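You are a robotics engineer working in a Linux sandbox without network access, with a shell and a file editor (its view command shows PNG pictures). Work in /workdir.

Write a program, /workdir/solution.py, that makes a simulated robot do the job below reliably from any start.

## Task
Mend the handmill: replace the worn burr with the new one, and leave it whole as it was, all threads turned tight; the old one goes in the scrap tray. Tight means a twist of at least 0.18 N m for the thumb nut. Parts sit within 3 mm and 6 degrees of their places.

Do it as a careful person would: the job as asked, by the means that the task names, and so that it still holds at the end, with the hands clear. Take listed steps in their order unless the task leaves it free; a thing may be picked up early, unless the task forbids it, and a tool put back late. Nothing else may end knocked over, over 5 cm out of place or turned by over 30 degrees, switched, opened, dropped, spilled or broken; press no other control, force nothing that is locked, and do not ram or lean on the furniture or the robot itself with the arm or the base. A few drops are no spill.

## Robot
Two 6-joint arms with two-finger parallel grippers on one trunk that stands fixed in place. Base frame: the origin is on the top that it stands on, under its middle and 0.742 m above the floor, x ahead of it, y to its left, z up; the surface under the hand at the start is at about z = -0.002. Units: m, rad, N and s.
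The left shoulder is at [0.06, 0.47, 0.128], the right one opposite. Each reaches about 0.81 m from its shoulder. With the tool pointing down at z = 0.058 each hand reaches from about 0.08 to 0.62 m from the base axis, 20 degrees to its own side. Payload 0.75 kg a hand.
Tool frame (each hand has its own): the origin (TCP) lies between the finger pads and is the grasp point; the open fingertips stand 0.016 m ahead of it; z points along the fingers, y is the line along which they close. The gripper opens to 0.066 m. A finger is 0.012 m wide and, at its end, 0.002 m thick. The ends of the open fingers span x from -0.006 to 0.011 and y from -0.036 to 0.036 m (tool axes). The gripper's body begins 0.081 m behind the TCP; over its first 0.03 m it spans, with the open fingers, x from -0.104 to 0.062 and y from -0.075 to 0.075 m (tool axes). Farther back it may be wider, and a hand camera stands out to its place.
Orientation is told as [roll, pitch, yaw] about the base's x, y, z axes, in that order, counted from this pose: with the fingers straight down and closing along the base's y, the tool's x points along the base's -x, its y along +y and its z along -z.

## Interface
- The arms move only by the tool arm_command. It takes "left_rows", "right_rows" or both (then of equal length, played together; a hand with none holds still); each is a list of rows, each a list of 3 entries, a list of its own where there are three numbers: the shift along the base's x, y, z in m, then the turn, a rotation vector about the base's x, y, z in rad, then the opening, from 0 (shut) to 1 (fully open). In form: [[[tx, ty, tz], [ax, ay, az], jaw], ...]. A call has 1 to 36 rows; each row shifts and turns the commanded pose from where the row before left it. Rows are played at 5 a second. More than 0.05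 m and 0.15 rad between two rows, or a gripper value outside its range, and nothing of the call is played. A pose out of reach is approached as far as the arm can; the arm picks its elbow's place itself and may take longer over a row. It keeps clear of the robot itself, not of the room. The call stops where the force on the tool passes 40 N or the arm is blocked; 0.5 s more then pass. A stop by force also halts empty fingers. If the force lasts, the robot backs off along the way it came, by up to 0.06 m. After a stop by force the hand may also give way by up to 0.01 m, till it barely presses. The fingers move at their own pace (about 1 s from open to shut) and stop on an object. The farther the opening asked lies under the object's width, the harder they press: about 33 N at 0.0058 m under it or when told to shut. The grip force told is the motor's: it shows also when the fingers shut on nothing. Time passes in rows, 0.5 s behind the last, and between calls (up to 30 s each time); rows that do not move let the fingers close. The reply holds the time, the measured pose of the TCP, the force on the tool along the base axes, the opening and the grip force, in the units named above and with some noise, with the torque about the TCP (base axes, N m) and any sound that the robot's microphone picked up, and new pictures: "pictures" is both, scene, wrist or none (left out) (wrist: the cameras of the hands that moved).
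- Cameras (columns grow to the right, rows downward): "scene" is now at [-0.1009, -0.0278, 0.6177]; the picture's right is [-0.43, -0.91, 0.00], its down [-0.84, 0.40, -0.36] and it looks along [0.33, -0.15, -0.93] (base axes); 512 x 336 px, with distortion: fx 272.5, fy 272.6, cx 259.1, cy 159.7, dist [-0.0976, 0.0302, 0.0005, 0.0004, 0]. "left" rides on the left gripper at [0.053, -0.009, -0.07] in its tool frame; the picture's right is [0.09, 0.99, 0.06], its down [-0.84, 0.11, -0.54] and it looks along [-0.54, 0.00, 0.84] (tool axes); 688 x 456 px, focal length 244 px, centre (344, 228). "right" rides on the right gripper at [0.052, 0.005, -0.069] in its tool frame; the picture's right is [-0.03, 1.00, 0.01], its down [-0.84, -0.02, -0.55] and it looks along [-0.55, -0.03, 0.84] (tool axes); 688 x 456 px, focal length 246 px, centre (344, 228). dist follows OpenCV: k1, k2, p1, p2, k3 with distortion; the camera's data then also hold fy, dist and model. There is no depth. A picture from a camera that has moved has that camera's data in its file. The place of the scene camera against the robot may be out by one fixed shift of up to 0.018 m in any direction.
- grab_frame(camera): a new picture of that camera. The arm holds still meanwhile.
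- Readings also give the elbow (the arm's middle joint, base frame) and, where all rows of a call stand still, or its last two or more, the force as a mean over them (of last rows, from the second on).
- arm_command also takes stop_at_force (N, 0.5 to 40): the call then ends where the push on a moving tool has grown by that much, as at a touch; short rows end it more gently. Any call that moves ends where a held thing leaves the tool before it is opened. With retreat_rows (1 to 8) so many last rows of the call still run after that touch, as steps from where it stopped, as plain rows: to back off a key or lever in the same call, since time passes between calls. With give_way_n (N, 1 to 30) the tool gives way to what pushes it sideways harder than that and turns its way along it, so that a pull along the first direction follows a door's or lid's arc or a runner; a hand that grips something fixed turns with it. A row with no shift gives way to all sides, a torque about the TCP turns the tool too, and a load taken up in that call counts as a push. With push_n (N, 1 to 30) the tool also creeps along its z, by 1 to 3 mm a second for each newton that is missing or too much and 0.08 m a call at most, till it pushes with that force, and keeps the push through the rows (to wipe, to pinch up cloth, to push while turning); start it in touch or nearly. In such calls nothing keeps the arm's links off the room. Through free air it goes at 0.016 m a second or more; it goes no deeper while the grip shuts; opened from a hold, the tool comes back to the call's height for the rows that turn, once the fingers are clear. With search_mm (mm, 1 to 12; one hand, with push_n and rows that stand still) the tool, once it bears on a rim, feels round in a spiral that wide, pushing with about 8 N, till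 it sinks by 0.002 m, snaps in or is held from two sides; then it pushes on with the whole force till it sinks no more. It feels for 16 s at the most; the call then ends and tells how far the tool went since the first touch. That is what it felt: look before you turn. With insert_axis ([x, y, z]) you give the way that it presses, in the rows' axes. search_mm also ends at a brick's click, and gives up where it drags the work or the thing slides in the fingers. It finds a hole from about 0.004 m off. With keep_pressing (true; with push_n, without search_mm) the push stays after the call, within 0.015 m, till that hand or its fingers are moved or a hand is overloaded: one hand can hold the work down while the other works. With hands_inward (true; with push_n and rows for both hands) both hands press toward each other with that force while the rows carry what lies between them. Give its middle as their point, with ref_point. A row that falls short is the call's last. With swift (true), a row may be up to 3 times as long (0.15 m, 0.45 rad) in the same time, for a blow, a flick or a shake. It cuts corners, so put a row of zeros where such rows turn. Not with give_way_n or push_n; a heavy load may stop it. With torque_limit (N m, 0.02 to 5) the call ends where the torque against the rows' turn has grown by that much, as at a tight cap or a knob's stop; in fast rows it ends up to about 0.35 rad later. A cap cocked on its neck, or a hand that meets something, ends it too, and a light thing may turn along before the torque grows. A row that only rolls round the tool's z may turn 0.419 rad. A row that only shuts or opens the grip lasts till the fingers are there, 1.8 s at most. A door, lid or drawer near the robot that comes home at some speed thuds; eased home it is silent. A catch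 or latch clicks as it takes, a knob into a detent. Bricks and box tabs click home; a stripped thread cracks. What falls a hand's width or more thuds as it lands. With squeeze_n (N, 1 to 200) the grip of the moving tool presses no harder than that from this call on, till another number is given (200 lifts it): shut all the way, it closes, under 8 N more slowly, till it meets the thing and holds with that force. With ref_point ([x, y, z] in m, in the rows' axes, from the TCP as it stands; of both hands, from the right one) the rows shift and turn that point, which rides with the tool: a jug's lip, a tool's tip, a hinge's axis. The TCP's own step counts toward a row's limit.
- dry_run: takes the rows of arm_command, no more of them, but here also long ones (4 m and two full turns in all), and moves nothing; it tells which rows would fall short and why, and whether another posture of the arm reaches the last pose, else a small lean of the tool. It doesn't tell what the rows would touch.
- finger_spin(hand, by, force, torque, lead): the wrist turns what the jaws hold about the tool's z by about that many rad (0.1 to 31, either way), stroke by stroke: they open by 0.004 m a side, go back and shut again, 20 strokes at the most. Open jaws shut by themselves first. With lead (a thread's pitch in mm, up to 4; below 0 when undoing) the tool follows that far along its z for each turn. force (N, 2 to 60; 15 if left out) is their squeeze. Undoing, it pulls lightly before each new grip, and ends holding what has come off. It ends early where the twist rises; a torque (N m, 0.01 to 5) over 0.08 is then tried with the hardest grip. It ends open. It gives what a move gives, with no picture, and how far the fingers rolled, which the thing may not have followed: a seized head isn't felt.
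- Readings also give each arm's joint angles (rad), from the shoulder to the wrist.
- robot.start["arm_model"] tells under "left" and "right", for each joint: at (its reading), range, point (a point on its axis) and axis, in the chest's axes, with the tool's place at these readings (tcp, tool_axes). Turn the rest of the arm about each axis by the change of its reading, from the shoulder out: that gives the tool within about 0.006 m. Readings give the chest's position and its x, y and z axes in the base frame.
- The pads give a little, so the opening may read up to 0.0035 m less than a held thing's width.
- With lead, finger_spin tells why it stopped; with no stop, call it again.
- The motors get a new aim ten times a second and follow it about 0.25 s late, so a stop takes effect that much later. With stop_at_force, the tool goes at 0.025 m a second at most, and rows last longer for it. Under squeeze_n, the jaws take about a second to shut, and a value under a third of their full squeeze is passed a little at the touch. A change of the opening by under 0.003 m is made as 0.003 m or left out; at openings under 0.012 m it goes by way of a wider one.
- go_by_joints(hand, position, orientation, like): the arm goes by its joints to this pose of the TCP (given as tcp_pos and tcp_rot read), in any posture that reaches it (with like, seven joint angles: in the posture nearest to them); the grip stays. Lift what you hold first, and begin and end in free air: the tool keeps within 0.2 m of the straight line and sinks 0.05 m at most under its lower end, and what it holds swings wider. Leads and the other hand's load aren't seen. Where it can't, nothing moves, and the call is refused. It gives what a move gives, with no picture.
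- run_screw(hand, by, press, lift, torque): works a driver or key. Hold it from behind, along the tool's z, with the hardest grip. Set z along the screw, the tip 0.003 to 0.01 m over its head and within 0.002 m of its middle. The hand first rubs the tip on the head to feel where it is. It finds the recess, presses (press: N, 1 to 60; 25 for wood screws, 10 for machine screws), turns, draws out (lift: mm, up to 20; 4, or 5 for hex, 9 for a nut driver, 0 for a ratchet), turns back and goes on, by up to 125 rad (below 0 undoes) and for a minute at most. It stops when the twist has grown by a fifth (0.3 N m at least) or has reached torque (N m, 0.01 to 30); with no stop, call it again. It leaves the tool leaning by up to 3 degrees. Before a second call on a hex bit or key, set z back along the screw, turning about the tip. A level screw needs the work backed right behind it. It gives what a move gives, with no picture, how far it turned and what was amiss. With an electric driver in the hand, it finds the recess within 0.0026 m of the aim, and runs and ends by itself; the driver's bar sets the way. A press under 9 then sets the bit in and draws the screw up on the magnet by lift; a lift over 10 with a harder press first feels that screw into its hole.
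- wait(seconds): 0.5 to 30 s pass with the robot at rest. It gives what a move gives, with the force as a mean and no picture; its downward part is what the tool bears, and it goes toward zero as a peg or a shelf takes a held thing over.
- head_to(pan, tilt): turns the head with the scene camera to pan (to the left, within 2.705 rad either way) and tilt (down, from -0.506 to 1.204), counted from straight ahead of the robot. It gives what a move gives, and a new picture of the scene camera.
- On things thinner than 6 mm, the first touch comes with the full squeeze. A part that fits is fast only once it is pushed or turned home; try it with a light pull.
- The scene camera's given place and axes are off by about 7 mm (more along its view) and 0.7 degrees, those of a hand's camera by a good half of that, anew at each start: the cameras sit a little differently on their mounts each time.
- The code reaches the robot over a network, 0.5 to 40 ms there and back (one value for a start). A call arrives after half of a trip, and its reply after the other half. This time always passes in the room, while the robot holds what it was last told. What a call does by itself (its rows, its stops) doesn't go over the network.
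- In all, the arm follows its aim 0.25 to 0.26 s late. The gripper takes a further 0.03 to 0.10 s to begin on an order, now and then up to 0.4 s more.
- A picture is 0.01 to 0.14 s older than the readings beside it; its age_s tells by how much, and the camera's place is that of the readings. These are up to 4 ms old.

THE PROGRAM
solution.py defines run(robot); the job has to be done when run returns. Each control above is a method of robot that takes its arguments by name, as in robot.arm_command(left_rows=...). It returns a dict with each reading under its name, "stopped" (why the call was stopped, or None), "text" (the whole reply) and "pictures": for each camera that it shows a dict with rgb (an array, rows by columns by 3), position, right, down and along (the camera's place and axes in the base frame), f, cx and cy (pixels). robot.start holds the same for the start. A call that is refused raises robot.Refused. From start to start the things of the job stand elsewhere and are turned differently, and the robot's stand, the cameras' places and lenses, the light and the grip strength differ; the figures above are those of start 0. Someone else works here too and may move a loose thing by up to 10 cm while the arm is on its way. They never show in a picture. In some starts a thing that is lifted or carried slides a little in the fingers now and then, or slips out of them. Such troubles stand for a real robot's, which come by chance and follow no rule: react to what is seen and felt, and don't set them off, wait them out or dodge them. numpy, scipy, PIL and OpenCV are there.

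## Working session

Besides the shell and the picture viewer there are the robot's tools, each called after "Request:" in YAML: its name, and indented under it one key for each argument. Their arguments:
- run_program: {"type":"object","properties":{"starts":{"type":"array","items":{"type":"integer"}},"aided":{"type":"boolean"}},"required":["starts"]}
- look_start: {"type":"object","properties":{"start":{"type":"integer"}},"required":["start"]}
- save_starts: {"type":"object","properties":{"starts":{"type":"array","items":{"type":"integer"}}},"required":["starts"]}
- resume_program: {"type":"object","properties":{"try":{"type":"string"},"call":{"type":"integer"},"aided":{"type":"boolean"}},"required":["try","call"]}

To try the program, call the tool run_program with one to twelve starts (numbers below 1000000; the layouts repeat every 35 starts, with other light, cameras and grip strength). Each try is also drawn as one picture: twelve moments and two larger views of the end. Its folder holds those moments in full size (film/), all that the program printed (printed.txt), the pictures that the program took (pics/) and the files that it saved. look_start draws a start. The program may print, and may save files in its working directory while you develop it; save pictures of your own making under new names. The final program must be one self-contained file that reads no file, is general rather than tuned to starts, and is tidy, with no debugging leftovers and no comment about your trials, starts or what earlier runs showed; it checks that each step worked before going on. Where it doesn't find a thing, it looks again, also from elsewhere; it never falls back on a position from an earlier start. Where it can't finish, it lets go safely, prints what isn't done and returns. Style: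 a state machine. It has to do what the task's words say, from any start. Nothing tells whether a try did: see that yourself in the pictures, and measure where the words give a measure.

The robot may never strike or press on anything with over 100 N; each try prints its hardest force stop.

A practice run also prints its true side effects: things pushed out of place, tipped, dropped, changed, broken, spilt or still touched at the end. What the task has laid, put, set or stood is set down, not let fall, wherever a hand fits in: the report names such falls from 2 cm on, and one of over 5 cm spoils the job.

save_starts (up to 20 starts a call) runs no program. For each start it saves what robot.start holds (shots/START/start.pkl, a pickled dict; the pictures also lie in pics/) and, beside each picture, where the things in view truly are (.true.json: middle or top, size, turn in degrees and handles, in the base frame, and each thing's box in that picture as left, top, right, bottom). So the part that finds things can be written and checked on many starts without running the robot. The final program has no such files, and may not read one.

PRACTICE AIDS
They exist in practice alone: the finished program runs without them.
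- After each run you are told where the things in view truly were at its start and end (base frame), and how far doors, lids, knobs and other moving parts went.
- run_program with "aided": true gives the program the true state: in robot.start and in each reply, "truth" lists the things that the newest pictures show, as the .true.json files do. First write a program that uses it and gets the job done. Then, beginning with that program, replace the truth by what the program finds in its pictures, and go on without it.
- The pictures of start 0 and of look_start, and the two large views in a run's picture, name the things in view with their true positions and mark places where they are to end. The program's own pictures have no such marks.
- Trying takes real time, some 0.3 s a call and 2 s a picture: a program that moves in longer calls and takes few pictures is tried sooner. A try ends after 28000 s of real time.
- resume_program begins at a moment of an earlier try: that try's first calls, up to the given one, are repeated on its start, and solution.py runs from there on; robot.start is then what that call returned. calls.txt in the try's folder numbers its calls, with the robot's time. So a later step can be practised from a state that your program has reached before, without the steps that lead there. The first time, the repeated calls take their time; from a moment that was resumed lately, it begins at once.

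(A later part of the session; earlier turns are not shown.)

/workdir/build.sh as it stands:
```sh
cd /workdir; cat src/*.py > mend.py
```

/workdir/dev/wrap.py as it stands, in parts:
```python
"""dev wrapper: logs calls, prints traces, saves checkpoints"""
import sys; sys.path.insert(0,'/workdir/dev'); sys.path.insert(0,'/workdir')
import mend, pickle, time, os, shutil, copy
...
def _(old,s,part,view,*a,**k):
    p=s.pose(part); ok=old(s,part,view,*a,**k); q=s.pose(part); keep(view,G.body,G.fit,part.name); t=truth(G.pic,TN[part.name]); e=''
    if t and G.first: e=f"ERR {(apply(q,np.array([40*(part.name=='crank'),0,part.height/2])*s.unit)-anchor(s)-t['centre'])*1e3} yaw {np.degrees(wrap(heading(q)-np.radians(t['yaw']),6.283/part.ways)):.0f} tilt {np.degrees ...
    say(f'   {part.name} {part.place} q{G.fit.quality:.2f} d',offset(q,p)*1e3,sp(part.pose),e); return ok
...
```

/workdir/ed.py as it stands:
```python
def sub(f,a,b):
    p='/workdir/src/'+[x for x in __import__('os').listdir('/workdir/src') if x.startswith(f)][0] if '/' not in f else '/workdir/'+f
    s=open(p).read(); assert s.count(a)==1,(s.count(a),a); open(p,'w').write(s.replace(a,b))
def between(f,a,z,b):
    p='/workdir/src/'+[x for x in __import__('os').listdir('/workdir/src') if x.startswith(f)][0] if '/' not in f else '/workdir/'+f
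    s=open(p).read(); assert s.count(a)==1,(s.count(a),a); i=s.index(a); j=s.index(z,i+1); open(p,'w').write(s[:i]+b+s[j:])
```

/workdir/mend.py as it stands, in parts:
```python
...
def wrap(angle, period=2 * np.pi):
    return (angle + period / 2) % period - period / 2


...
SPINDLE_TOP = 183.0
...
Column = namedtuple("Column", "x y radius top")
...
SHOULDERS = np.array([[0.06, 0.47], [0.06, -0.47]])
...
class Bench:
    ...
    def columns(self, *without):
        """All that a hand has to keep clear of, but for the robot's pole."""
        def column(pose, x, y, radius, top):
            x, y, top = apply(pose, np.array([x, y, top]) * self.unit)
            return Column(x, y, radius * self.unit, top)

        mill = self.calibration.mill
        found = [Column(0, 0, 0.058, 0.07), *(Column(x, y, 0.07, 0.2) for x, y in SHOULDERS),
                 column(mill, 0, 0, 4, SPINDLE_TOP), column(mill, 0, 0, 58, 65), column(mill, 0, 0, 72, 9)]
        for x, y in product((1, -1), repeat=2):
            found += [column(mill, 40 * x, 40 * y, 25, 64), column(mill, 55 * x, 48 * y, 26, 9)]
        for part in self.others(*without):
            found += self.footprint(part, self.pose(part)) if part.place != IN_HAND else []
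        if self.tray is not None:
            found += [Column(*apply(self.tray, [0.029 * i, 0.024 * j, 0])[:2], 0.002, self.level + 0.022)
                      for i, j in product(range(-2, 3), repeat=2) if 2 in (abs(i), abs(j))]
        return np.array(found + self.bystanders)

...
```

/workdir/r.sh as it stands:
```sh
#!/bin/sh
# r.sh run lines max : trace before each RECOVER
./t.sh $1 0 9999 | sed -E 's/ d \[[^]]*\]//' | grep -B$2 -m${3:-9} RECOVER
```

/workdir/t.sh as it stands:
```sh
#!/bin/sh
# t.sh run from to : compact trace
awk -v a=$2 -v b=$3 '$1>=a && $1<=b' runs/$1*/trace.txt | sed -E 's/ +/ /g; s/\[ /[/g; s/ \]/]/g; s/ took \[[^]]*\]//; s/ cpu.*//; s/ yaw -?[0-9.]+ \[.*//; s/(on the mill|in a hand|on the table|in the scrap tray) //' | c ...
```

```bash
cd /workdir && cat > /tmp/e2.py <<'EOF'
import sys; sys.path.insert(0,'/workdir')
from ed import *
sub('e','''        found = [Column(0, 0, 0.058, 0.07), *(Column(x, y, 0.07, 0.2) for x, y in SHOULDERS),
                 column(mill, 0, 0, 4, SPINDLE_TOP), column(mill, 0, 0, 58, 65), column(mill, 0, 0, 72, 9)]
''','''        found = [Column(0, 0, 0.058, 0.07),
                 column(mill, 0, 0, 4, SPINDLE_TOP), column(mill, 0, 0, 58, 65), column(mill, 0, 0, 72, 9)]
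        for x, y in SHOULDERS:
            found += [Column(x, y, 0.07, 0.2), Column(x, y, 0.115, 0.07)]
''')
sub('dev/wrap.py',"part.height/2","part.bulk[-1][2]/2")
EOF
python3 /tmp/e2.py; sh build.sh; grep -c CRANK_LEAD mend.py; export OMP_NUM_THREADS=1 OPENBLAS_NUM_THREADS=1; (python3 dev/t_plan.py 'range(0,35,2)' > /tmp/p0.txt 2>&1 &  python3 dev/t_plan.py 'range(1,35,2)' > /tmp/p1.txt 2>&1; wait); sort -n /tmp/p0.txt /tmp/p1.txt | cut -c1-220
```

```text
2
0 stroke 5.6 thu [0.05 0.27] cra [0.19 0.31] hop [0.14 0.24] run [ 0.31 -0.14] wor [-5  4  8][-4 11 27] new [  2  14 -27][-6  4  9] run  hop  cra  thu  rows 1769 t18
1 stroke 4.3 thu [0.05 0.18] cra [0.13 0.16] hop [0.1  0.26] run [ 0.04 -0.22] wor [ 6  4 -9][  3  15 -26] new [-4 14 26][  7  10 -17] run  hop  cra  thu  rows 1810 t23
2 stroke 3.6 thu [0.02 0.21] cra [0.18 0.31] hop [0.09 0.28] run [ 0.22 -0.32] wor [  7   7 -12][  6  10 -25] new [  5  13 -25][  7  12 -16] run  hop  cra  thu  rows 1621 t17
3 stroke 5.6 thu [0.16 0.21] cra [0.07 0.18] hop [0.1  0.27] run [ 0.23 -0.37] wor [-4  4  6][  4  11 -27] new [  4  14 -25][-4  4  6] run  hop  cra  thu  rows 1773 t21
4 stroke 5.6 thu [0.06 0.14] cra [0.14 0.14] hop [0.11 0.22] run [ 0.03 -0.22] wor [  7   4 -10][  3  12 -27] new [  9   8 -21][  5  16 -22] run  hop  cra  thu  rows 1782 t26
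5 stroke 5.6 thu [0.18 0.2 ] cra [0.21 0.29] hop [0.12 0.26] run [ 0.34 -0.14] wor [ 3  4 -5][  4  11 -27] new [  3  14 -26][-5  4  8] run  hop  cra  thu  rows 1754 t22
6 stroke 5.6 thu [0.15 0.22] cra [0.03 0.2 ] hop [0.08 0.28] run [ 0.04 -0.21] wor [ 3  4 -5][  2  15 -28] new [  2  12 -28][  7  13 -16] run  hop  cra  thu  rows 1788 t18
7 stroke 5.6 thu [0.1  0.17] cra [0.22 0.24] hop [0.13 0.26] run [ 0.36 -0.13] wor [-6  4  9][-3 12 28] new [  2  15 -28][-6  4  9] run  hop  cra  thu  rows 1784 t21
8 stroke 5.6 thu [0.18 0.29] cra [0.19 0.2 ] hop [0.1  0.23] run [ 0.45 -0.26] wor [ 5  4 -8][  3  12 -28] new [-3 14 27][  6  17 -21] run  hop  cra  thu  rows 1885 t17
9 stroke 5.6 thu [0.21 0.24] cra [0.19 0.32] hop [0.12 0.26] run [ 0.24 -0.35] wor [-4  4  6][-3 14 27] new [-6 11 26][-4  4  6] run  hop  cra  thu  rows 1836 t20
10 stroke 5.6 thu [0.05 0.22] cra [0.22 0.32] hop [0.14 0.27] run [ 0.28 -0.29] wor [ 1  4 -1][-6 13 22] new [  6  11 -24][ 1  4 -1] run  hop  cra  thu  rows 1877 t21
11 stroke 5.6 thu [0.17 0.19] cra [0.2  0.29] hop [0.11 0.26] run [ 0.04 -0.19] wor [ 5  4 -7][  3  12 -28] new [  5  13 -23][ 5  4 -8] run  hop  cra  thu  rows 1742 t18
12 stroke 5.6 thu [0.19 0.2 ] cra [0.07 0.18] hop [0.13 0.27] run [ 0.03 -0.18] wor [-4  4  6][  4  14 -25] new [-3 12 28][-4  4  6] run  hop  cra  thu  rows 1855 t19
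13 stroke 5.6 thu [0.14 0.2 ] cra [0.18 0.29] hop [0.09 0.27] run [ 0.22 -0.34] wor [ 4  4 -6][-5 11 26] new [  8   9 -19][ 4  4 -6] run  hop  cra  thu  rows 1830 t21
14 stroke 5.6 thu [0.18 0.2 ] cra [0.2  0.28] hop [0.11 0.26] run [ 0.12 -0.3 ] wor [ 5  4 -7][-2 13 28] new [  9   9 -21][  7  13 -17] run  hop  cra  thu  rows 1834 t24
15 stroke 5.6 thu [0.18 0.21] cra [0.04 0.2 ] hop [0.11 0.28] run [ 0.04 -0.22] wor [-4  4  6][  5  13 -23] new [-5 12 24][-4  4  6] run  hop  cra  thu  rows 1801 t26
16 stroke 5.6 thu [0.08 0.2 ] cra [0.22 0.24] hop [0.14 0.28] run [ 0.34 -0.22] wor [-4  4  6][  4  11 -27] new [  7  11 -22][ 5  5 -7] run  hop  cra  thu  rows 1753 t24
17 stroke 5.6 thu [0.18 0.31] cra [0.19 0.26] hop [0.1  0.27] run [ 0.3  -0.07] wor [ 2  4 -3][-4 11 26] new [  2  14 -28][ 3  3 -4] run  hop  cra  thu  rows 1779 t16
18 stroke 5.6 thu [0.2 0.3] cra [0.19 0.22] hop [0.11 0.26] run [ 0.38 -0.18] wor [ 3  4 -5][  5  11 -26] new [  6  15 -21][ 4  3 -5] run  hop  cra  thu  rows 1825 t21
19 stroke 3.8 thu [0.15 0.22] cra [0.03 0.22] hop [0.1  0.29] run [ 0.22 -0.36] wor [  6   7 -11][-4 12 27] new [-4 15 26][  7  14 -17] run  hop  cra  thu  rows 1749 t17
20 stroke 5.6 thu [0.03 0.2 ] cra [0.18 0.24] hop [0.1  0.28] run [ 0.05 -0.17] wor [  6   6 -10][  3  13 -27] new [-3 12 28][  7  13 -16] run  hop  cra  thu  rows 1924 t23
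21 stroke 5.6 thu [0.09 0.18] cra [0.03 0.24] hop [0.12 0.27] run [ 0.04 -0.19] wor [ 5  4 -7][  5  12 -24] new [  4  12 -27][ 5  4 -7] run  hop  cra  thu  rows 1711 t18
22 stroke 5.6 thu [0.04 0.23] cra [0.09 0.18] hop [0.14 0.27] run [ 0.04 -0.19] wor [-3  4  5][  4  17 -24] new [-6 11 24][-4  4  5] run  hop  cra  thu  rows 1850 t28
23 stroke 5.6 thu [0.18 0.31] cra [0.19 0.24] hop [0.1  0.26] run [ 0.37 -0.18] wor [ 5  5 -8][  5  11 -26] new [ 10   7 -20][ 5  5 -8] run  hop  cra  thu  rows 1722 t25
24 stroke 5.6 thu [0.19 0.22] cra [0.04 0.18] hop [0.1  0.26] run [ 0.24 -0.37] wor [ 3  4 -5][-4 11 27] new [-2 15 27][ 4  3 -5] run  hop  cra  thu  rows 1864 t17
25 stroke 5.6 thu [0.13 0.19] cra [0.05 0.2 ] hop [0.1  0.28] run [ 0.3  -0.11] wor [ 6  5 -9][  4  11 -27] new [  5  12 -25][ 6  4 -9] run  hop  cra  thu  rows 1701 t17
26 stroke 5.6 thu [0.18 0.2 ] cra [0.02 0.24] hop [0.11 0.27] run [ 0.03 -0.22] wor [ 3  4 -4][  5  11 -26] new [  8   9 -20][  7  12 -16] run  hop  cra  thu  rows 1757 t18
27 stroke 5.6 thu [0.21 0.23] cra [0.2  0.31] hop [0.12 0.26] run [ 0.28 -0.35] wor [-3  4  5][  4  11 -26] new [  6  12 -23][-3  4  4] run  hop  cra  thu  rows 1841 t21
28 stroke 3.7 thu [0.16 0.32] cra [0.03 0.21] hop [0.12 0.24] run [ 0.18 -0.3 ] wor [  6   7 -11][ 12   5 -19] new [-3 12 28][  7   9 -14] run  hop  cra  thu  rows 1829 t23
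29 stroke 5.6 thu [0.1  0.18] cra [0.03 0.24] hop [0.13 0.27] run [ 0.04 -0.19] wor [-4  4  6][-2 12 28] new [  8   9 -18][-4  4  6] run  hop  cra  thu  rows 1809 t28
30 stroke 5.6 thu [0.16 0.17] cra [0.1  0.17] hop [0.14 0.26] run [ 0.33 -0.14] wor [-6  4  9][-4 11 27] new [-5 12 24][-7  4 10] run  hop  cra  thu  rows 1768 t25
31 stroke 5.6 thu [0.2  0.31] cra [0.03 0.26] hop [0.13 0.26] run [ 0.03 -0.22] wor [-2  4  4][  5  11 -26] new [  6  12 -22][ 6  5 -9] run  hop  cra  thu  rows 1718 t19
32 stroke 5.6 thu [0.2  0.27] cra [0.03 0.21] hop [0.11 0.26] run [ 0.2 -0.3] wor [ 5  5 -8][-5 11 26] new [  5  14 -24][ 6  5 -9] run  hop  cra  thu  rows 1823 t20
33 stroke 5.6 thu [0.18 0.22] cra [0.18 0.31] hop [0.1  0.26] run [ 0.24 -0.37] wor [ 3  4 -4][-7 10 24] new [  8  10 -22][ 3  4 -4] run  hop  cra  thu  rows 1873 t17
34 stroke 5.6 thu [0.18 0.19] cra [0.05 0.18] hop [0.11 0.26] run [ 0.13 -0.12] wor [ 3  4 -5][  4  11 -27] new [  4  13 -26][ 4  4 -5] run  hop  cra  thu  rows 1756 t17
```

Request:
run_program:
  starts: [3,4,6,7,8,9,10,11,15,16,19,28]
  aided: true

```text
start 3: the program ran to its end; ended at 909 s after 504 calls; force stops 0; side effects: none; picture: runs/029_start3/film.png
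truly, at the start (base frame, m): new burr middle [0.22, -0.175, 0.005], turned 123.0 degrees; runner with its shaft middle [0.172, 0.054, 0.125], turned -85.0 degrees; brass hopper middle [0.172, 0.054, 0.106], turned -85.0 degrees; crank middle [0.175, 0.016, 0.176], turned -85.0 degrees; thumb nut middle [0.172, 0.054, 0.174], turned -85.0 degrees; scrap tray top [0.063, -0.291, 0.002], turned -95.0 degrees; leaflet middle [0.351, 0.312, 0.14], turned -81.0 degrees; sealed herb jar middle [0.581, -0.134, 0.073], turned -47.0 degrees; sealed herb jar middle [0.581, -0.284, 0.073], turned -80.0 degrees; scrap tray middle [0.063, -0.291, 0.009], turned -95.0 degrees; sealed herb jar middle [0.577, -0.408, 0.073], turned -34.0 degrees
truly, at the end (base frame, m): runner with its shaft middle [0.172, 0.054, 0.125], turned -80.0 degrees; brass hopper middle [0.173, 0.053, 0.106], turned -88.0 degrees; crank middle [0.178, 0.016, 0.176], turned -82.0 degrees; thumb nut middle [0.172, 0.054, 0.174], turned -55.0 degrees; worn burr middle [0.064, -0.292, 0.008], turned -180.0 degrees; scrap tray top [0.063, -0.291, 0.002], turned -95.0 degrees; leaflet middle [0.351, 0.312, 0.14], turned -81.0 degrees; scrap tray middle [0.063, -0.291, 0.009], turned -95.0 degrees
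The thumb nut took a twist of 0.34 N m.
The handmill is mended.

start 4: the program ran to its end; ended at 1090 s after 602 calls; force stops 0; side effects: none; picture: runs/029_start4/film.png
truly, at the start (base frame, m): new burr middle [0.236, -0.143, 0.003], turned -72.0 degrees; runner with its shaft middle [0.15, -0.031, 0.132], turned -96.0 degrees; brass hopper middle [0.15, -0.031, 0.112], turned -96.0 degrees; crank middle [0.146, -0.073, 0.184], turned -96.0 degrees; thumb nut middle [0.15, -0.031, 0.185], turned -26.0 degrees; scrap tray top [0.243, -0.382, 0.001], turned 81.0 degrees; sealed herb jar middle [0.463, -0.328, 0.074], turned -103.0 degrees; scrap tray middle [0.243, -0.382, 0.008], turned 81.0 degrees; sealed herb jar middle [0.466, -0.458, 0.074], turned -111.0 degrees; leaflet middle [0.426, 0.259, 0.124], turned -94.0 degrees; sealed herb jar middle [0.437, -0.582, 0.074], turned -81.0 degrees
truly, at the end (base frame, m): runner with its shaft middle [0.151, -0.031, 0.132], turned -95.0 degrees; brass hopper middle [0.15, -0.032, 0.112], turned -102.0 degrees; crank middle [0.146, -0.072, 0.186], turned -97.0 degrees; thumb nut middle [0.15, -0.031, 0.184], turned -39.0 degrees; worn burr middle [0.242, -0.382, 0.007], turned -134.0 degrees; scrap tray top [0.243, -0.382, 0.001], turned 81.0 degrees; scrap tray middle [0.243, -0.382, 0.008], turned 81.0 degrees; leaflet middle [0.426, 0.259, 0.124], turned -94.0 degrees; sealed herb jar middle [0.463, -0.328, 0.074], turned -103.0 degrees; sealed herb jar middle [0.466, -0.458, 0.074], turned -111.0 degrees; sealed herb jar middle [0.437, -0.582, 0.074], turned -81.0 degrees
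Trouble: the thumb nut has not caught its thread.
The thumb nut took a twist of 0.34 N m.
The handmill is mended.

start 6: the program ran to its end; ended at 1150 s after 670 calls; force stops 0; side effects: none; picture: runs/029_start6/film.png
truly, at the start (base frame, m): new burr middle [0.164, -0.35, -0.001], turned 33.0 degrees; runner with its shaft middle [0.138, 0.082, 0.123], turned -86.0 degrees; brass hopper middle [0.138, 0.082, 0.104], turned -86.0 degrees; crank middle [0.141, 0.041, 0.173], turned -86.0 degrees; thumb nut middle [0.138, 0.082, 0.175], turned 106.0 degrees; scrap tray top [0.226, -0.162, -0.004], turned 126.0 degrees; leaflet middle [0.337, 0.392, 0.128], turned -90.0 degrees; scrap tray middle [0.226, -0.162, 0.003], turned 126.0 degrees; sealed herb jar middle [0.521, -0.115, 0.068], turned -54.0 degrees; sealed herb jar middle [0.51, -0.259, 0.068], turned -79.0 degrees
truly, at the end (base frame, m): runner with its shaft middle [0.138, 0.081, 0.123], turned -86.0 degrees; brass hopper middle [0.139, 0.08, 0.104], turned -85.0 degrees; crank middle [0.142, 0.042, 0.175], turned -85.0 degrees; thumb nut middle [0.138, 0.082, 0.173], turned -58.0 degrees; worn burr middle [0.225, -0.162, 0.003], turned 30.0 degrees; scrap tray top [0.226, -0.162, -0.004], turned 126.0 degrees; leaflet middle [0.337, 0.392, 0.128], turned -90.0 degrees; scrap tray middle [0.226, -0.162, 0.003], turned 126.0 degrees; sealed herb jar middle [0.532, -0.391, 0.068], turned -70.0 degrees; sealed herb jar middle [0.51, -0.259, 0.068], turned -79.0 degrees
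The thumb nut took a twist of 0.32 N m.
Trouble: the crank is not on its seat.
The thumb nut took a twist of 0.34 N m.
The thumb nut took a twist of 0.32 N m.
Not done: putting the crank on the mill; it is on the mill.
Not done: putting the thumb nut on the mill; it is on the mill.

start 7: the program ran to its end; ended at 904 s after 506 calls; force stops 0; side effects: none; picture: runs/029_start7/film.png
truly, at the start (base frame, m): new burr middle [0.176, -0.15, -0.002], turned 157.0 degrees; runner with its shaft middle [0.199, 0.04, 0.122], turned -95.0 degrees; brass hopper middle [0.199, 0.04, 0.102], turned -95.0 degrees; crank middle [0.196, -0.001, 0.172], turned -95.0 degrees; thumb nut middle [0.199, 0.04, 0.173], turned -23.0 degrees; scrap tray top [0.122, -0.304, -0.004], turned 169.0 degrees; leaflet middle [0.462, 0.359, 0.13], turned -105.0 degrees; sealed herb jar middle [0.519, -0.224, 0.063], turned -68.0 degrees; scrap tray middle [0.122, -0.304, 0.003], turned 169.0 degrees; sealed herb jar middle [0.545, -0.363, 0.063], turned -90.0 degrees
truly, at the end (base frame, m): runner with its shaft middle [0.2, 0.039, 0.122], turned -97.0 degrees; brass hopper middle [0.2, 0.039, 0.102], turned -99.0 degrees; crank middle [0.194, 0.0, 0.174], turned -98.0 degrees; thumb nut middle [0.199, 0.04, 0.172], turned -65.0 degrees; worn burr middle [0.122, -0.297, 0.002], turned 17.0 degrees; scrap tray top [0.121, -0.298, -0.004], turned 170.0 degrees; leaflet middle [0.462, 0.359, 0.13], turned -105.0 degrees; scrap tray middle [0.121, -0.298, 0.003], turned 170.0 degrees; sealed herb jar middle [0.545, -0.363, 0.063], turned -90.0 degrees; sealed herb jar middle [0.519, -0.224, 0.063], turned -68.0 degrees
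The thumb nut took a twist of 0.33 N m.
The handmill is mended.

start 8: the program ran to its end; ended at 654 s after 294 calls; force stops 0; side effects: none; picture: runs/029_start8/film.png
truly, at the start (base frame, m): new burr middle [0.268, -0.23, 0.0], turned 1.0 degrees; runner with its shaft middle [0.159, 0.011, 0.129], turned -86.0 degrees; brass hopper middle [0.159, 0.011, 0.109], turned -86.0 degrees; crank middle [0.161, -0.03, 0.184], turned -86.0 degrees; thumb nut middle [0.159, 0.011, 0.181], turned -86.0 degrees; scrap tray top [0.098, -0.28, -0.002], turned -19.0 degrees; leaflet middle [0.362, 0.355, 0.133], turned -72.0 degrees; scrap tray middle [0.098, -0.28, 0.005], turned -19.0 degrees; sealed herb jar middle [0.516, -0.177, 0.067], turned -77.0 degrees; sealed herb jar middle [0.563, -0.332, 0.067], turned -81.0 degrees; sealed herb jar middle [0.566, -0.471, 0.067], turned -100.0 degrees
truly, at the end (base frame, m): new burr middle [0.268, -0.23, 0.0], turned 1.0 degrees; runner with its shaft middle [0.059, 0.003, 0.012], turned 166.0 degrees; brass hopper middle [0.078, 0.232, 0.037], turned -100.0 degrees; crank middle [0.215, 0.186, 0.017], turned -40.0 degrees; thumb nut middle [0.167, 0.275, 0.002], turned -143.0 degrees; worn burr middle [0.159, 0.011, 0.079], turned -86.0 degrees; scrap tray top [0.098, -0.28, -0.002], turned -19.0 degrees; leaflet middle [0.362, 0.355, 0.133], turned -72.0 degrees; scrap tray middle [0.098, -0.28, 0.005], turned -19.0 degrees; sealed herb jar middle [0.563, -0.332, 0.067], turned -81.0 degrees; sealed herb jar middle [0.516, -0.177, 0.067], turned -77.0 degrees; sealed herb jar middle [0.566, -0.471, 0.067], turned -100.0 degrees
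Trouble: the runner slipped out of the fingers.
Trouble: the runner is not to be seen.
Trouble: the runner is not to be seen.
Trouble: the runner is not to be seen.
Trouble: the runner is not to be seen.
Trouble: the runner is not to be seen.
Trouble: the runner is not to be seen.
Not done: putting the runner on the table; it is not found.
Not done: putting the worn burr in the scrap tray; it is on the mill.
Not done: putting the new burr on the mill; it is on the table.
Not done: putting the runner on the mill; it is not found.
Not done: putting the hopper on the mill; it is on the table.
Not done: putting the crank on the mill; it is on the table.
Not done: putting the thumb nut on the mill; it is on the table.

start 9: the program ran to its end; ended at 1100 s after 629 calls; force stops 0; side effects: none; picture: runs/029_start9/film.png
truly, at the start (base frame, m): new burr middle [0.041, -0.261, 0.003], turned 120.0 degrees; runner with its shaft middle [0.187, 0.062, 0.125], turned -87.0 degrees; brass hopper middle [0.187, 0.062, 0.106], turned -87.0 degrees; crank middle [0.189, 0.022, 0.176], turned -87.0 degrees; thumb nut middle [0.187, 0.062, 0.176], turned -128.0 degrees; scrap tray top [0.205, -0.163, 0.0], turned 175.0 degrees; scrap tray middle [0.205, -0.163, 0.007], turned 175.0 degrees; leaflet middle [0.482, 0.288, 0.121], turned -91.0 degrees; sealed herb jar middle [0.545, -0.15, 0.069], turned -97.0 degrees; sealed herb jar middle [0.547, -0.288, 0.069], turned -78.0 degrees
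truly, at the end (base frame, m): runner with its shaft middle [0.188, 0.062, 0.125], turned 93.0 degrees; brass hopper middle [0.187, 0.063, 0.106], turned -88.0 degrees; crank middle [0.189, 0.023, 0.177], turned -88.0 degrees; thumb nut middle [0.187, 0.062, 0.175], turned 99.0 degrees; worn burr middle [0.207, -0.165, 0.007], turned 120.0 degrees; scrap tray top [0.205, -0.163, 0.0], turned 175.0 degrees; leaflet middle [0.482, 0.288, 0.121], turned -91.0 degrees; scrap tray middle [0.205, -0.163, 0.007], turned 175.0 degrees; sealed herb jar middle [0.548, -0.447, 0.069], turned -18.0 degrees; sealed herb jar middle [0.547, -0.288, 0.069], turned -78.0 degrees
Trouble: the runner is not where it was.
The thumb nut took a twist of 0.32 N m.
The thumb nut took a twist of 0.35 N m.
The thumb nut took a twist of 0.33 N m.
Not done: putting the crank on the mill; it is on the mill.
Not done: putting the thumb nut on the mill; it is on the mill.

start 10: the program ran to its end; ended at 1096 s after 634 calls; force stops 0; side effects: none; picture: runs/029_start10/film.png
truly, at the start (base frame, m): new burr middle [0.129, -0.173, -0.002], turned 94.0 degrees; runner with its shaft middle [0.195, 0.096, 0.126], turned -85.0 degrees; brass hopper middle [0.195, 0.096, 0.106], turned -85.0 degrees; crank middle [0.198, 0.056, 0.18], turned -85.0 degrees; thumb nut middle [0.195, 0.096, 0.178], turned -85.0 degrees; scrap tray top [0.328, -0.102, -0.005], turned -121.0 degrees; scrap tray middle [0.328, -0.102, 0.002], turned -121.0 degrees; leaflet middle [0.401, 0.392, 0.116], turned -81.0 degrees; sealed herb jar middle [0.564, -0.086, 0.061], turned -135.0 degrees; sealed herb jar middle [0.563, -0.246, 0.061], turned -49.0 degrees
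truly, at the end (base frame, m): runner with its shaft middle [0.195, 0.096, 0.126], turned -85.0 degrees; brass hopper middle [0.195, 0.095, 0.106], turned -88.0 degrees; crank middle [0.199, 0.055, 0.18], turned -85.0 degrees; thumb nut middle [0.195, 0.096, 0.178], turned -66.0 degrees; worn burr middle [0.333, -0.1, 0.002], turned -31.0 degrees; scrap tray top [0.329, -0.101, -0.005], turned -121.0 degrees; leaflet middle [0.401, 0.392, 0.116], turned -81.0 degrees
The thumb nut took a twist of 0.32 N m.
The thumb nut took a twist of 0.32 N m.
The thumb nut took a twist of 0.34 N m.
Not done: putting the crank on the mill; it is on the mill.
Not done: putting the thumb nut on the mill; it is on the mill.

start 11: the program ran to its end; ended at 1140 s after 705 calls; force stops 0; side effects: none; picture: runs/029_start11/film.png
truly, at the start (base frame, m): new burr middle [0.216, -0.125, 0.001], turned -11.0 degrees; runner with its shaft middle [0.192, 0.041, 0.123], turned -89.0 degrees; brass hopper middle [0.192, 0.041, 0.104], turned -89.0 degrees; crank middle [0.192, 0.002, 0.174], turned -89.0 degrees; thumb nut middle [0.192, 0.041, 0.172], turned -89.0 degrees; scrap tray top [0.173, -0.305, -0.002], turned -97.0 degrees; leaflet middle [0.435, 0.389, 0.119], turned -72.0 degrees; scrap tray middle [0.173, -0.305, 0.005], turned -97.0 degrees; sealed herb jar middle [0.556, -0.178, 0.067], turned -66.0 degrees; sealed herb jar middle [0.576, -0.325, 0.067], turned -84.0 degrees; sealed herb jar middle [0.547, -0.434, 0.067], turned -73.0 degrees
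truly, at the end (base frame, m): runner with its shaft middle [0.192, 0.04, 0.123], turned -87.0 degrees; brass hopper middle [0.192, 0.04, 0.104], turned -97.0 degrees; crank middle [0.192, 0.002, 0.174], turned -89.0 degrees; thumb nut middle [0.192, 0.041, 0.172], turned -113.0 degrees; worn burr middle [0.174, -0.307, 0.005], turned 14.0 degrees; scrap tray top [0.173, -0.305, -0.002], turned -97.0 degrees; leaflet middle [0.435, 0.389, 0.119], turned -72.0 degrees; scrap tray middle [0.173, -0.305, 0.005], turned -97.0 degrees; sealed herb jar middle [0.547, -0.434, 0.067], turned -73.0 degrees
Trouble: the scrap tray is not to be seen.
Trouble: the scrap tray is not to be seen.
Trouble: the scrap tray is not to be seen.
Trouble: the scrap tray is not to be seen.
The thumb nut took a twist of 0.33 N m.
The thumb nut took a twist of 0.33 N m.
The thumb nut took a twist of 0.37 N m.
Not done: putting the crank on the mill; it is on the mill.
Not done: putting the thumb nut on the mill; it is on the mill.

start 15: the program ran to its end; ended at 521 s after 217 calls; force stops 2, the hardest at 51 N; side effects: quern crank on the floor; picture: runs/029_start15/film.png
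truly, at the start (base frame, m): new burr middle [0.32, -0.256, 0.004], turned -125.0 degrees; runner with its shaft middle [0.163, 0.074, 0.134], turned -84.0 degrees; brass hopper middle [0.163, 0.074, 0.113], turned -84.0 degrees; crank middle [0.167, 0.033, 0.189], turned -84.0 degrees; thumb nut middle [0.163, 0.074, 0.186], turned -84.0 degrees; scrap tray top [0.168, -0.076, 0.001], turned -99.0 degrees; scrap tray middle [0.168, -0.076, 0.008], turned -99.0 degrees; sealed herb jar middle [0.526, -0.131, 0.07], turned -148.0 degrees; leaflet middle [0.397, 0.386, 0.138], turned -95.0 degrees; sealed herb jar middle [0.556, -0.26, 0.07], turned -48.0 degrees
truly, at the end (base frame, m): new burr middle [0.32, -0.256, 0.004], turned -125.0 degrees; runner with its shaft middle [0.163, 0.075, 0.134], turned -167.0 degrees; brass hopper middle [0.164, 0.075, 0.113], turned -86.0 degrees; crank middle [-0.23, -0.128, -0.729], turned 162.0 degrees; thumb nut middle [0.175, 0.209, 0.005], turned -137.0 degrees; scrap tray top [0.168, -0.076, 0.001], turned -99.0 degrees; leaflet middle [0.456, 0.38, 0.138], turned -98.0 degrees; sealed herb jar middle [0.556, -0.26, 0.07], turned -48.0 degrees; sealed herb jar middle [0.578, -0.4, 0.07], turned -111.0 degrees
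Trouble: the crank slipped out of the fingers.
Trouble: the crank is not to be seen.
Trouble: the crank is not to be seen.
Trouble: the left arm was held up: stopped in row 11 (left hand): the force on the tool passed its limit at 51 N (the readings are from after the stop); the commanded pose is now the measured one.
Trouble: the left arm was held up: stopped in row 7 (left hand): the held thing left the tool; the commanded pose is now the measured one.
Trouble: the left arm was held up: stopped in row 7 (left hand): the force on the tool passed its limit at 48 N (the readings are from after the stop); the commanded pose is now the measured one.
Trouble: the left arm was held up: stopped in row 5 (left hand): the held thing left the tool; the commanded pose is now the measured one.
Not done: putting the crank on the table; it is on the table.
Not done: putting the hopper on the table; it is on the mill.
Not done: putting the runner on the table; it is on the mill.
Not done: putting the worn burr in the scrap tray; it is on the mill.
Not done: putting the new burr on the mill; it is on the table.
Not done: putting the runner on the mill; it is on the mill.
Not done: putting the hopper on the mill; it is on the mill.
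Not done: putting the crank on the mill; it is on the table.
Not done: putting the thumb nut on the mill; it is on the table.

start 16: the program ran to its end; ended at 955 s after 513 calls; force stops 0; side effects: none; picture: runs/029_start16/film.png
truly, at the start (base frame, m): new burr middle [0.211, -0.085, 0.001], turned 64.0 degrees; runner with its shaft middle [0.186, 0.083, 0.122], turned -86.0 degrees; brass hopper middle [0.186, 0.083, 0.103], turned -86.0 degrees; crank middle [0.189, 0.044, 0.171], turned -86.0 degrees; thumb nut middle [0.186, 0.083, 0.172], turned -83.0 degrees; scrap tray top [0.086, -0.266, -0.001], turned -89.0 degrees; leaflet middle [0.428, 0.303, 0.118], turned -65.0 degrees; sealed herb jar middle [0.572, -0.126, 0.067], turned -82.0 degrees; sealed herb jar middle [0.547, -0.252, 0.067], turned -97.0 degrees; scrap tray middle [0.086, -0.266, 0.005], turned -89.0 degrees
truly, at the end (base frame, m): runner with its shaft middle [0.186, 0.084, 0.122], turned -85.0 degrees; brass hopper middle [0.186, 0.082, 0.103], turned -86.0 degrees; crank middle [0.189, 0.046, 0.173], turned -86.0 degrees; thumb nut middle [0.186, 0.083, 0.171], turned -53.0 degrees; worn burr middle [0.085, -0.268, 0.005], turned 15.0 degrees; scrap tray top [0.086, -0.267, -0.001], turned -89.0 degrees; leaflet middle [0.428, 0.303, 0.118], turned -65.0 degrees; scrap tray middle [0.086, -0.267, 0.005], turned -89.0 degrees
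The thumb nut took a twist of 0.32 N m.
The handmill is mended.

start 19: the program ran to its end; ended at 439 s after 237 calls; force stops 0; side effects: none; picture: runs/029_start19/film.png
truly, at the start (base frame, m): new burr middle [0.291, -0.189, 0.005], turned -63.0 degrees; runner with its shaft middle [0.126, 0.081, 0.126], turned -93.0 degrees; brass hopper middle [0.126, 0.081, 0.107], turned -93.0 degrees; crank middle [0.125, 0.042, 0.177], turned -93.0 degrees; thumb nut middle [0.126, 0.081, 0.175], turned -93.0 degrees; scrap tray top [0.014, -0.246, 0.003], turned -116.0 degrees; sealed herb jar middle [0.444, -0.153, 0.071], turned -45.0 degrees; sealed herb jar middle [0.475, -0.273, 0.071], turned -102.0 degrees; leaflet middle [0.343, 0.393, 0.128], turned -80.0 degrees; sealed herb jar middle [0.473, -0.451, 0.071], turned -30.0 degrees; scrap tray middle [0.014, -0.246, 0.01], turned -116.0 degrees
truly, at the end (base frame, m): new burr middle [0.291, -0.189, 0.005], turned -63.0 degrees; runner with its shaft middle [0.127, 0.081, 0.126], turned -145.0 degrees; brass hopper middle [0.126, 0.081, 0.107], turned -93.0 degrees; crank middle [0.095, 0.058, 0.176], turned -144.0 degrees; thumb nut middle [0.017, 0.289, 0.007], turned -173.0 degrees; scrap tray top [0.014, -0.246, 0.003], turned -116.0 degrees; leaflet middle [0.343, 0.393, 0.128], turned -80.0 degrees; sealed herb jar middle [0.473, -0.451, 0.071], turned -30.0 degrees; sealed herb jar middle [0.475, -0.273, 0.071], turned -102.0 degrees; sealed herb jar middle [0.444, -0.153, 0.071], turned -45.0 degrees; scrap tray middle [0.014, -0.246, 0.01], turned -116.0 degrees
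Trouble: the fingers missed the crank.
Trouble: the fingers missed the crank.
Trouble: the fingers missed the crank.
Trouble: the fingers missed the crank.
Trouble: the fingers missed the crank.
Trouble: the fingers missed the crank.
Trouble: the fingers missed the crank.
Not done: putting the crank on the table; it is on the mill.
Not done: putting the hopper on the table; it is on the mill.
Not done: putting the runner on the table; it is on the mill.
Not done: putting the worn burr in the scrap tray; it is on the mill.
Not done: putting the new burr on the mill; it is on the table.
Not done: putting the runner on the mill; it is on the mill.
Not done: putting the hopper on the mill; it is on the mill.
Not done: putting the crank on the mill; it is on the mill.
Not done: putting the thumb nut on the mill; it is on the table.

start 28: the program ran to its end; ended at 480 s after 255 calls; force stops 0; side effects: none; picture: runs/029_start28/film.png
truly, at the start (base frame, m): new burr middle [-0.003, -0.319, 0.006], turned 125.0 degrees; runner with its shaft middle [0.127, 0.067, 0.14], turned -94.0 degrees; brass hopper middle [0.127, 0.067, 0.119], turned -94.0 degrees; crank middle [0.123, 0.024, 0.198], turned -94.0 degrees; thumb nut middle [0.127, 0.067, 0.195], turned -94.0 degrees; scrap tray top [0.186, -0.096, 0.003], turned 177.0 degrees; leaflet middle [0.358, 0.31, 0.141], turned -99.0 degrees; sealed herb jar middle [0.465, -0.196, 0.075], turned -105.0 degrees; scrap tray middle [0.186, -0.096, 0.01], turned 177.0 degrees; sealed herb jar middle [0.431, -0.324, 0.075], turned -67.0 degrees
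truly, at the end (base frame, m): new burr middle [-0.003, -0.319, 0.006], turned 125.0 degrees; runner with its shaft middle [0.127, 0.066, 0.14], turned 90.0 degrees; brass hopper middle [0.127, 0.067, 0.119], turned -94.0 degrees; crank middle [0.127, 0.111, 0.194], turned 90.0 degrees; thumb nut middle [0.017, 0.306, 0.007], turned 8.0 degrees; scrap tray top [0.186, -0.096, 0.003], turned 177.0 degrees; leaflet middle [0.358, 0.31, 0.141], turned -99.0 degrees; sealed herb jar middle [0.431, -0.324, 0.075], turned -67.0 degrees; sealed herb jar middle [0.417, -0.482, 0.075], turned -113.0 degrees; sealed herb jar middle [0.465, -0.196, 0.075], turned -105.0 degrees; scrap tray middle [0.186, -0.096, 0.01], turned 177.0 degrees
Trouble: the fingers missed the crank.
Trouble: the fingers missed the crank.
Trouble: the fingers missed the crank.
Trouble: the fingers missed the crank.
Trouble: the fingers missed the crank.
Trouble: the fingers missed the crank.
Trouble: the fingers missed the crank.
Not done: putting the crank on the table; it is on the mill.
Not done: putting the hopper on the table; it is on the mill.
Not done: putting the runner on the table; it is on the mill.
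Not done: putting the worn burr in the scrap tray; it is on the mill.
Not done: putting the new burr on the mill; it is on the table.
Not done: putting the runner on the mill; it is on the mill.
Not done: putting the hopper on the mill; it is on the mill.
Not done: putting the crank on the mill; it is on the mill.
Not done: putting the thumb nut on the mill; it is on the table.
```

```bash
cd /workdir && for s in 6 9 10 11 3 16; do echo == $s; ./t.sh 029_start$s/ 0 9999 | grep -A4 INSPECT | head -12; done; echo; ./r.sh 029_start19 14 2; ./r.sh 029_start28 12 1
```

```text
== 6
== 9
== 10
== 11
== 3
== 16

148 CHECK thumb nut clock 318.5
149 thumb nut q0.69 [15.8 287.2 -2.3] r[0.2 -0. -119.7] ERR [0.4 0.4 0.6] yaw -7 tilt 0/0
149 CHOOSE thumb nut clock 318.5
149 SEEK crank clock 318.5
152 mill l q0.82 raw [1. 1.9 0.5 0.6 -0.2 0.1] unit 0.970
152 APPROACH crank clock 324.6
155 mill l q0.76 raw [3.5 -5.9 -0.2 -0.7 0.3 0.2] unit 0.971
155 crank q0.82 [-0.4 0.5 0.5] r[0.3 3. -51.6] ERR [-1.1 0.4 0.5] yaw -1 tilt 3/3
155 TAKE crank clock 333.4
157 settle 2 [-1.2 -4.2 -2.1 0.1 -0.7 0.6]
159 mill l q0.78 raw [-1. -1.5 2.2 -0.3 0.2 -0.2] unit 0.971
159 crank q0.78 [-0.4 0.4 0.6] r[0.1 2.9 -51.6] ERR [-1.1 0.3 0.7] yaw -1 tilt 3/3
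160 settle 1 [-1.1 0.1 -0. 0.4 -0.3 0.]
161 shut 0.0 21.9
161 RECOVER crank clock 341.5
163 push [12.2 1.7 4.2 -0. 2. -2.9] F [0.3 0. -2.8] h 162.3
163 APPROACH crank clock 344.5
168 mill l q0.81 raw [3.1 0.2 -2.6 0.1 -0.2 0.2] unit 0.970
168 crank q0.82 [-0.6 0.5 0.4] r[0.1 3.2 -51.7] ERR [-1.1 0.5 0.2] yaw -1 tilt 3/3
168 TAKE crank clock 348.5
169 settle 1 [2.8 -1.4 0.3 0.2 0.2 -2.5]
171 mill l q0.75 raw [-1.2 -1.1 1.2 0.1 0.1 -0.1] unit 0.970
171 crank q0.82 [-0.6 0.5 0.6] r[0.2 2.9 -51.6] ERR [-1. 0.5 0.6] yaw -1 tilt 3/3
172 settle 1 [-0.3 -3.6 5.4 0.6 -1. -0.]
173 shut 0.0 25.6
173 RECOVER crank clock 355.9
166 CHOOSE thumb nut clock 355.1
166 SEEK crank clock 355.1
169 mill l q0.70 raw [0.1 -0. -1.5 0.6 -0. -0.2] unit 1.084
169 APPROACH crank clock 365.0
172 mill l q0.80 raw [-4.1 2.2 -7. 0.4 0.6 -0.3] unit 1.083
172 crank q0.87 [0.8 0. 1.4] r[-0.1 6.8 -175.4] ERR [-0.5 1. 0.] yaw 1 tilt 7/7
172 TAKE crank clock 370.1
174 settle 2 [2.7 -0.5 -1.9 0.2 -0.5 -1.5]
176 mill l q0.75 raw [-2.4 -2.2 -9.3 -0.2 -0. -0.1] unit 1.083
176 crank q0.81 [0.8 0. 1.4] r[-0. 6.6 -175.8] ERR [-0.1 1. 0.2] yaw 0 tilt 7/7
177 settle 1 [2.2 3. 3.6 0.1 0.2 0.5]
178 shut 0.0 21.0
178 RECOVER crank clock 378.3awk: fatal: cannot open file `runs/029_start6/*/trace.txt' for reading: No such file or directory
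awk: fatal: cannot open file `runs/029_start9/*/trace.txt' for reading: No such file or directory
awk: fatal: cannot open file `runs/029_start10/*/trace.txt' for reading: No such file or directory
awk: fatal: cannot open file `runs/029_start11/*/trace.txt' for reading: No such file or directory
awk: fatal: cannot open file `runs/029_start3/*/trace.txt' for reading: No such file or directory
awk: fatal: cannot open file `runs/029_start16/*/trace.txt' for reading: No such file or directory
```

```bash
cd /workdir && ./r.sh 029_start8 22 1; echo; ./r.sh 029_start15 22 1
```

```text
179 push [-3.2 4.6 0.4 -0.7 -0.2 -0.1] F [0.1 -2.1 -3.9] h 0.3
179 RELEASE hopper clock 375.5
180 push [-0.1 0.9 -0.4 -0.1 -0. 0.] F [1.2 -1.6 -4.3] h 0.4
182 CHECK hopper clock 379.8
183 hopper q0.83 [79.5 228.7 -6.6] r[0.1 0.1 -100.1] ERR [1.5 1. 1.2] yaw -0 tilt 0/0
183 CHOOSE hopper clock 379.8
185 APPROACH runner clock 385.5
189 mill r q0.52 raw [1.3 2.9 -0.6 1.6 0.1 2.1] unit 1.032
189 runner q0.67 [-0.3 -0.1 -0.4] r[-0. -0.3 -42.3] ERR [-0. 0.4 0.] yaw 0 tilt 0/0
189 TAKE runner clock 394.7
190 settle 1 [-0.2 -1.6 4.2 -0.1 -0.4 1.6]
192 mill r q0.56 raw [1.1 10.5 10.3 -0.1 0.1 -1.] unit 1.030
192 runner q0.64 [-0.8 0.5 -0.5] r[-0.2 -0.4 -43.] ERR [0.7 1. -0.2] yaw -0 tilt 0/0
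193 settle 1 [-2.2 4.9 1. 0.4 -0.7 0.3]
194 shut 0.0238 28.5
194 LIFT runner clock 402.2
195 push [-23.2 8.3 -11.2 -2.3 -1. -11.] F [0.4 0.9 -6.4] h 192.3
197 settle 2 [-7.9 0.2 0.6 -1.2 -0.1 -3.5]
198 mill r q0.73 raw [-0.5 -3.4 0.2 -0.7 0.5 -1.1] unit 1.030
198 runner q0.72 [27.2 0.4 54.] r[177.9 26.4 -3.6] ERR [-0. 1.3 -0.4] yaw 1 tilt 2/2
198 PARK runner clock 409.3
201 ! ['heard: thud', 'stopped in row 12 (right hand): the held thing left the tool; the commanded pose is now the measured one']
201 RECOVER runner clock 416.3

118 push [0. 0. 0. 0. 0. 0.] F [0.6 1.8 5.2] h 0.4
120 CHECK thumb nut clock 290.6
121 thumb nut q0.73 [176.5 207.2 -5.1] r[-0.1 -0.2 100.2] ERR [1.9 -1. -0.1] yaw -3 tilt 0/0
121 CHOOSE thumb nut clock 290.6
121 SEEK crank clock 290.6
124 mill l q0.79 raw [-0.2 2.4 1. 0.4 0.4 -0.2] unit 1.043
124 APPROACH crank clock 295.2
127 mill l q0.76 raw [-2.1 1.7 0.1 0.3 0. 0.3] unit 1.043
127 crank q0.81 [-0. 0.2 0.5] r[0.5 2.5 -82.5] ERR [-0.5 -0.3 1.] yaw -0 tilt 3/3
127 TAKE crank clock 303.0
129 settle 2 [0.6 1.1 -6.9 -1.9 -0.5 -1.]
131 mill l q0.76 raw [1.5 -1.3 3. 0.2 -0.3 -0.5] unit 1.042
131 crank q0.79 [-0. 0.2 0.7] r[0.5 2.6 -82.5] ERR [-0.4 -0.3 1.1] yaw -0 tilt 3/3
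132 settle 1 [-6.1 -3.8 -0.8 -0.5 0.2 0.4]
133 shut 0.0131 32.8
133 LIFT crank clock 312.3
134 push [15.2 3.3 3.8 -0.5 2.9 -4.8] F [0.2 -0.4 -2.8] h 198.4
135 settle 1 [11.4 2.6 2.9 -0.3 2.1 -1.8]
136 mill l q0.79 raw [2.3 8.4 -0.5 0.7 -0.1 0.1] unit 1.042
136 crank q0.77 [31.3 0.1 6.4] r[179.5 -14.2 -179.6] ERR [0.1 0.2 1.2] yaw -0 tilt 3/3
136 PARK crank clock 315.6
139 ! ['heard: thud, thud, thud', 'stopped in row 11 (left hand): the held thing left the tool; the commanded pose is now the measured one']
139 RECOVER crank clock 322.6
```

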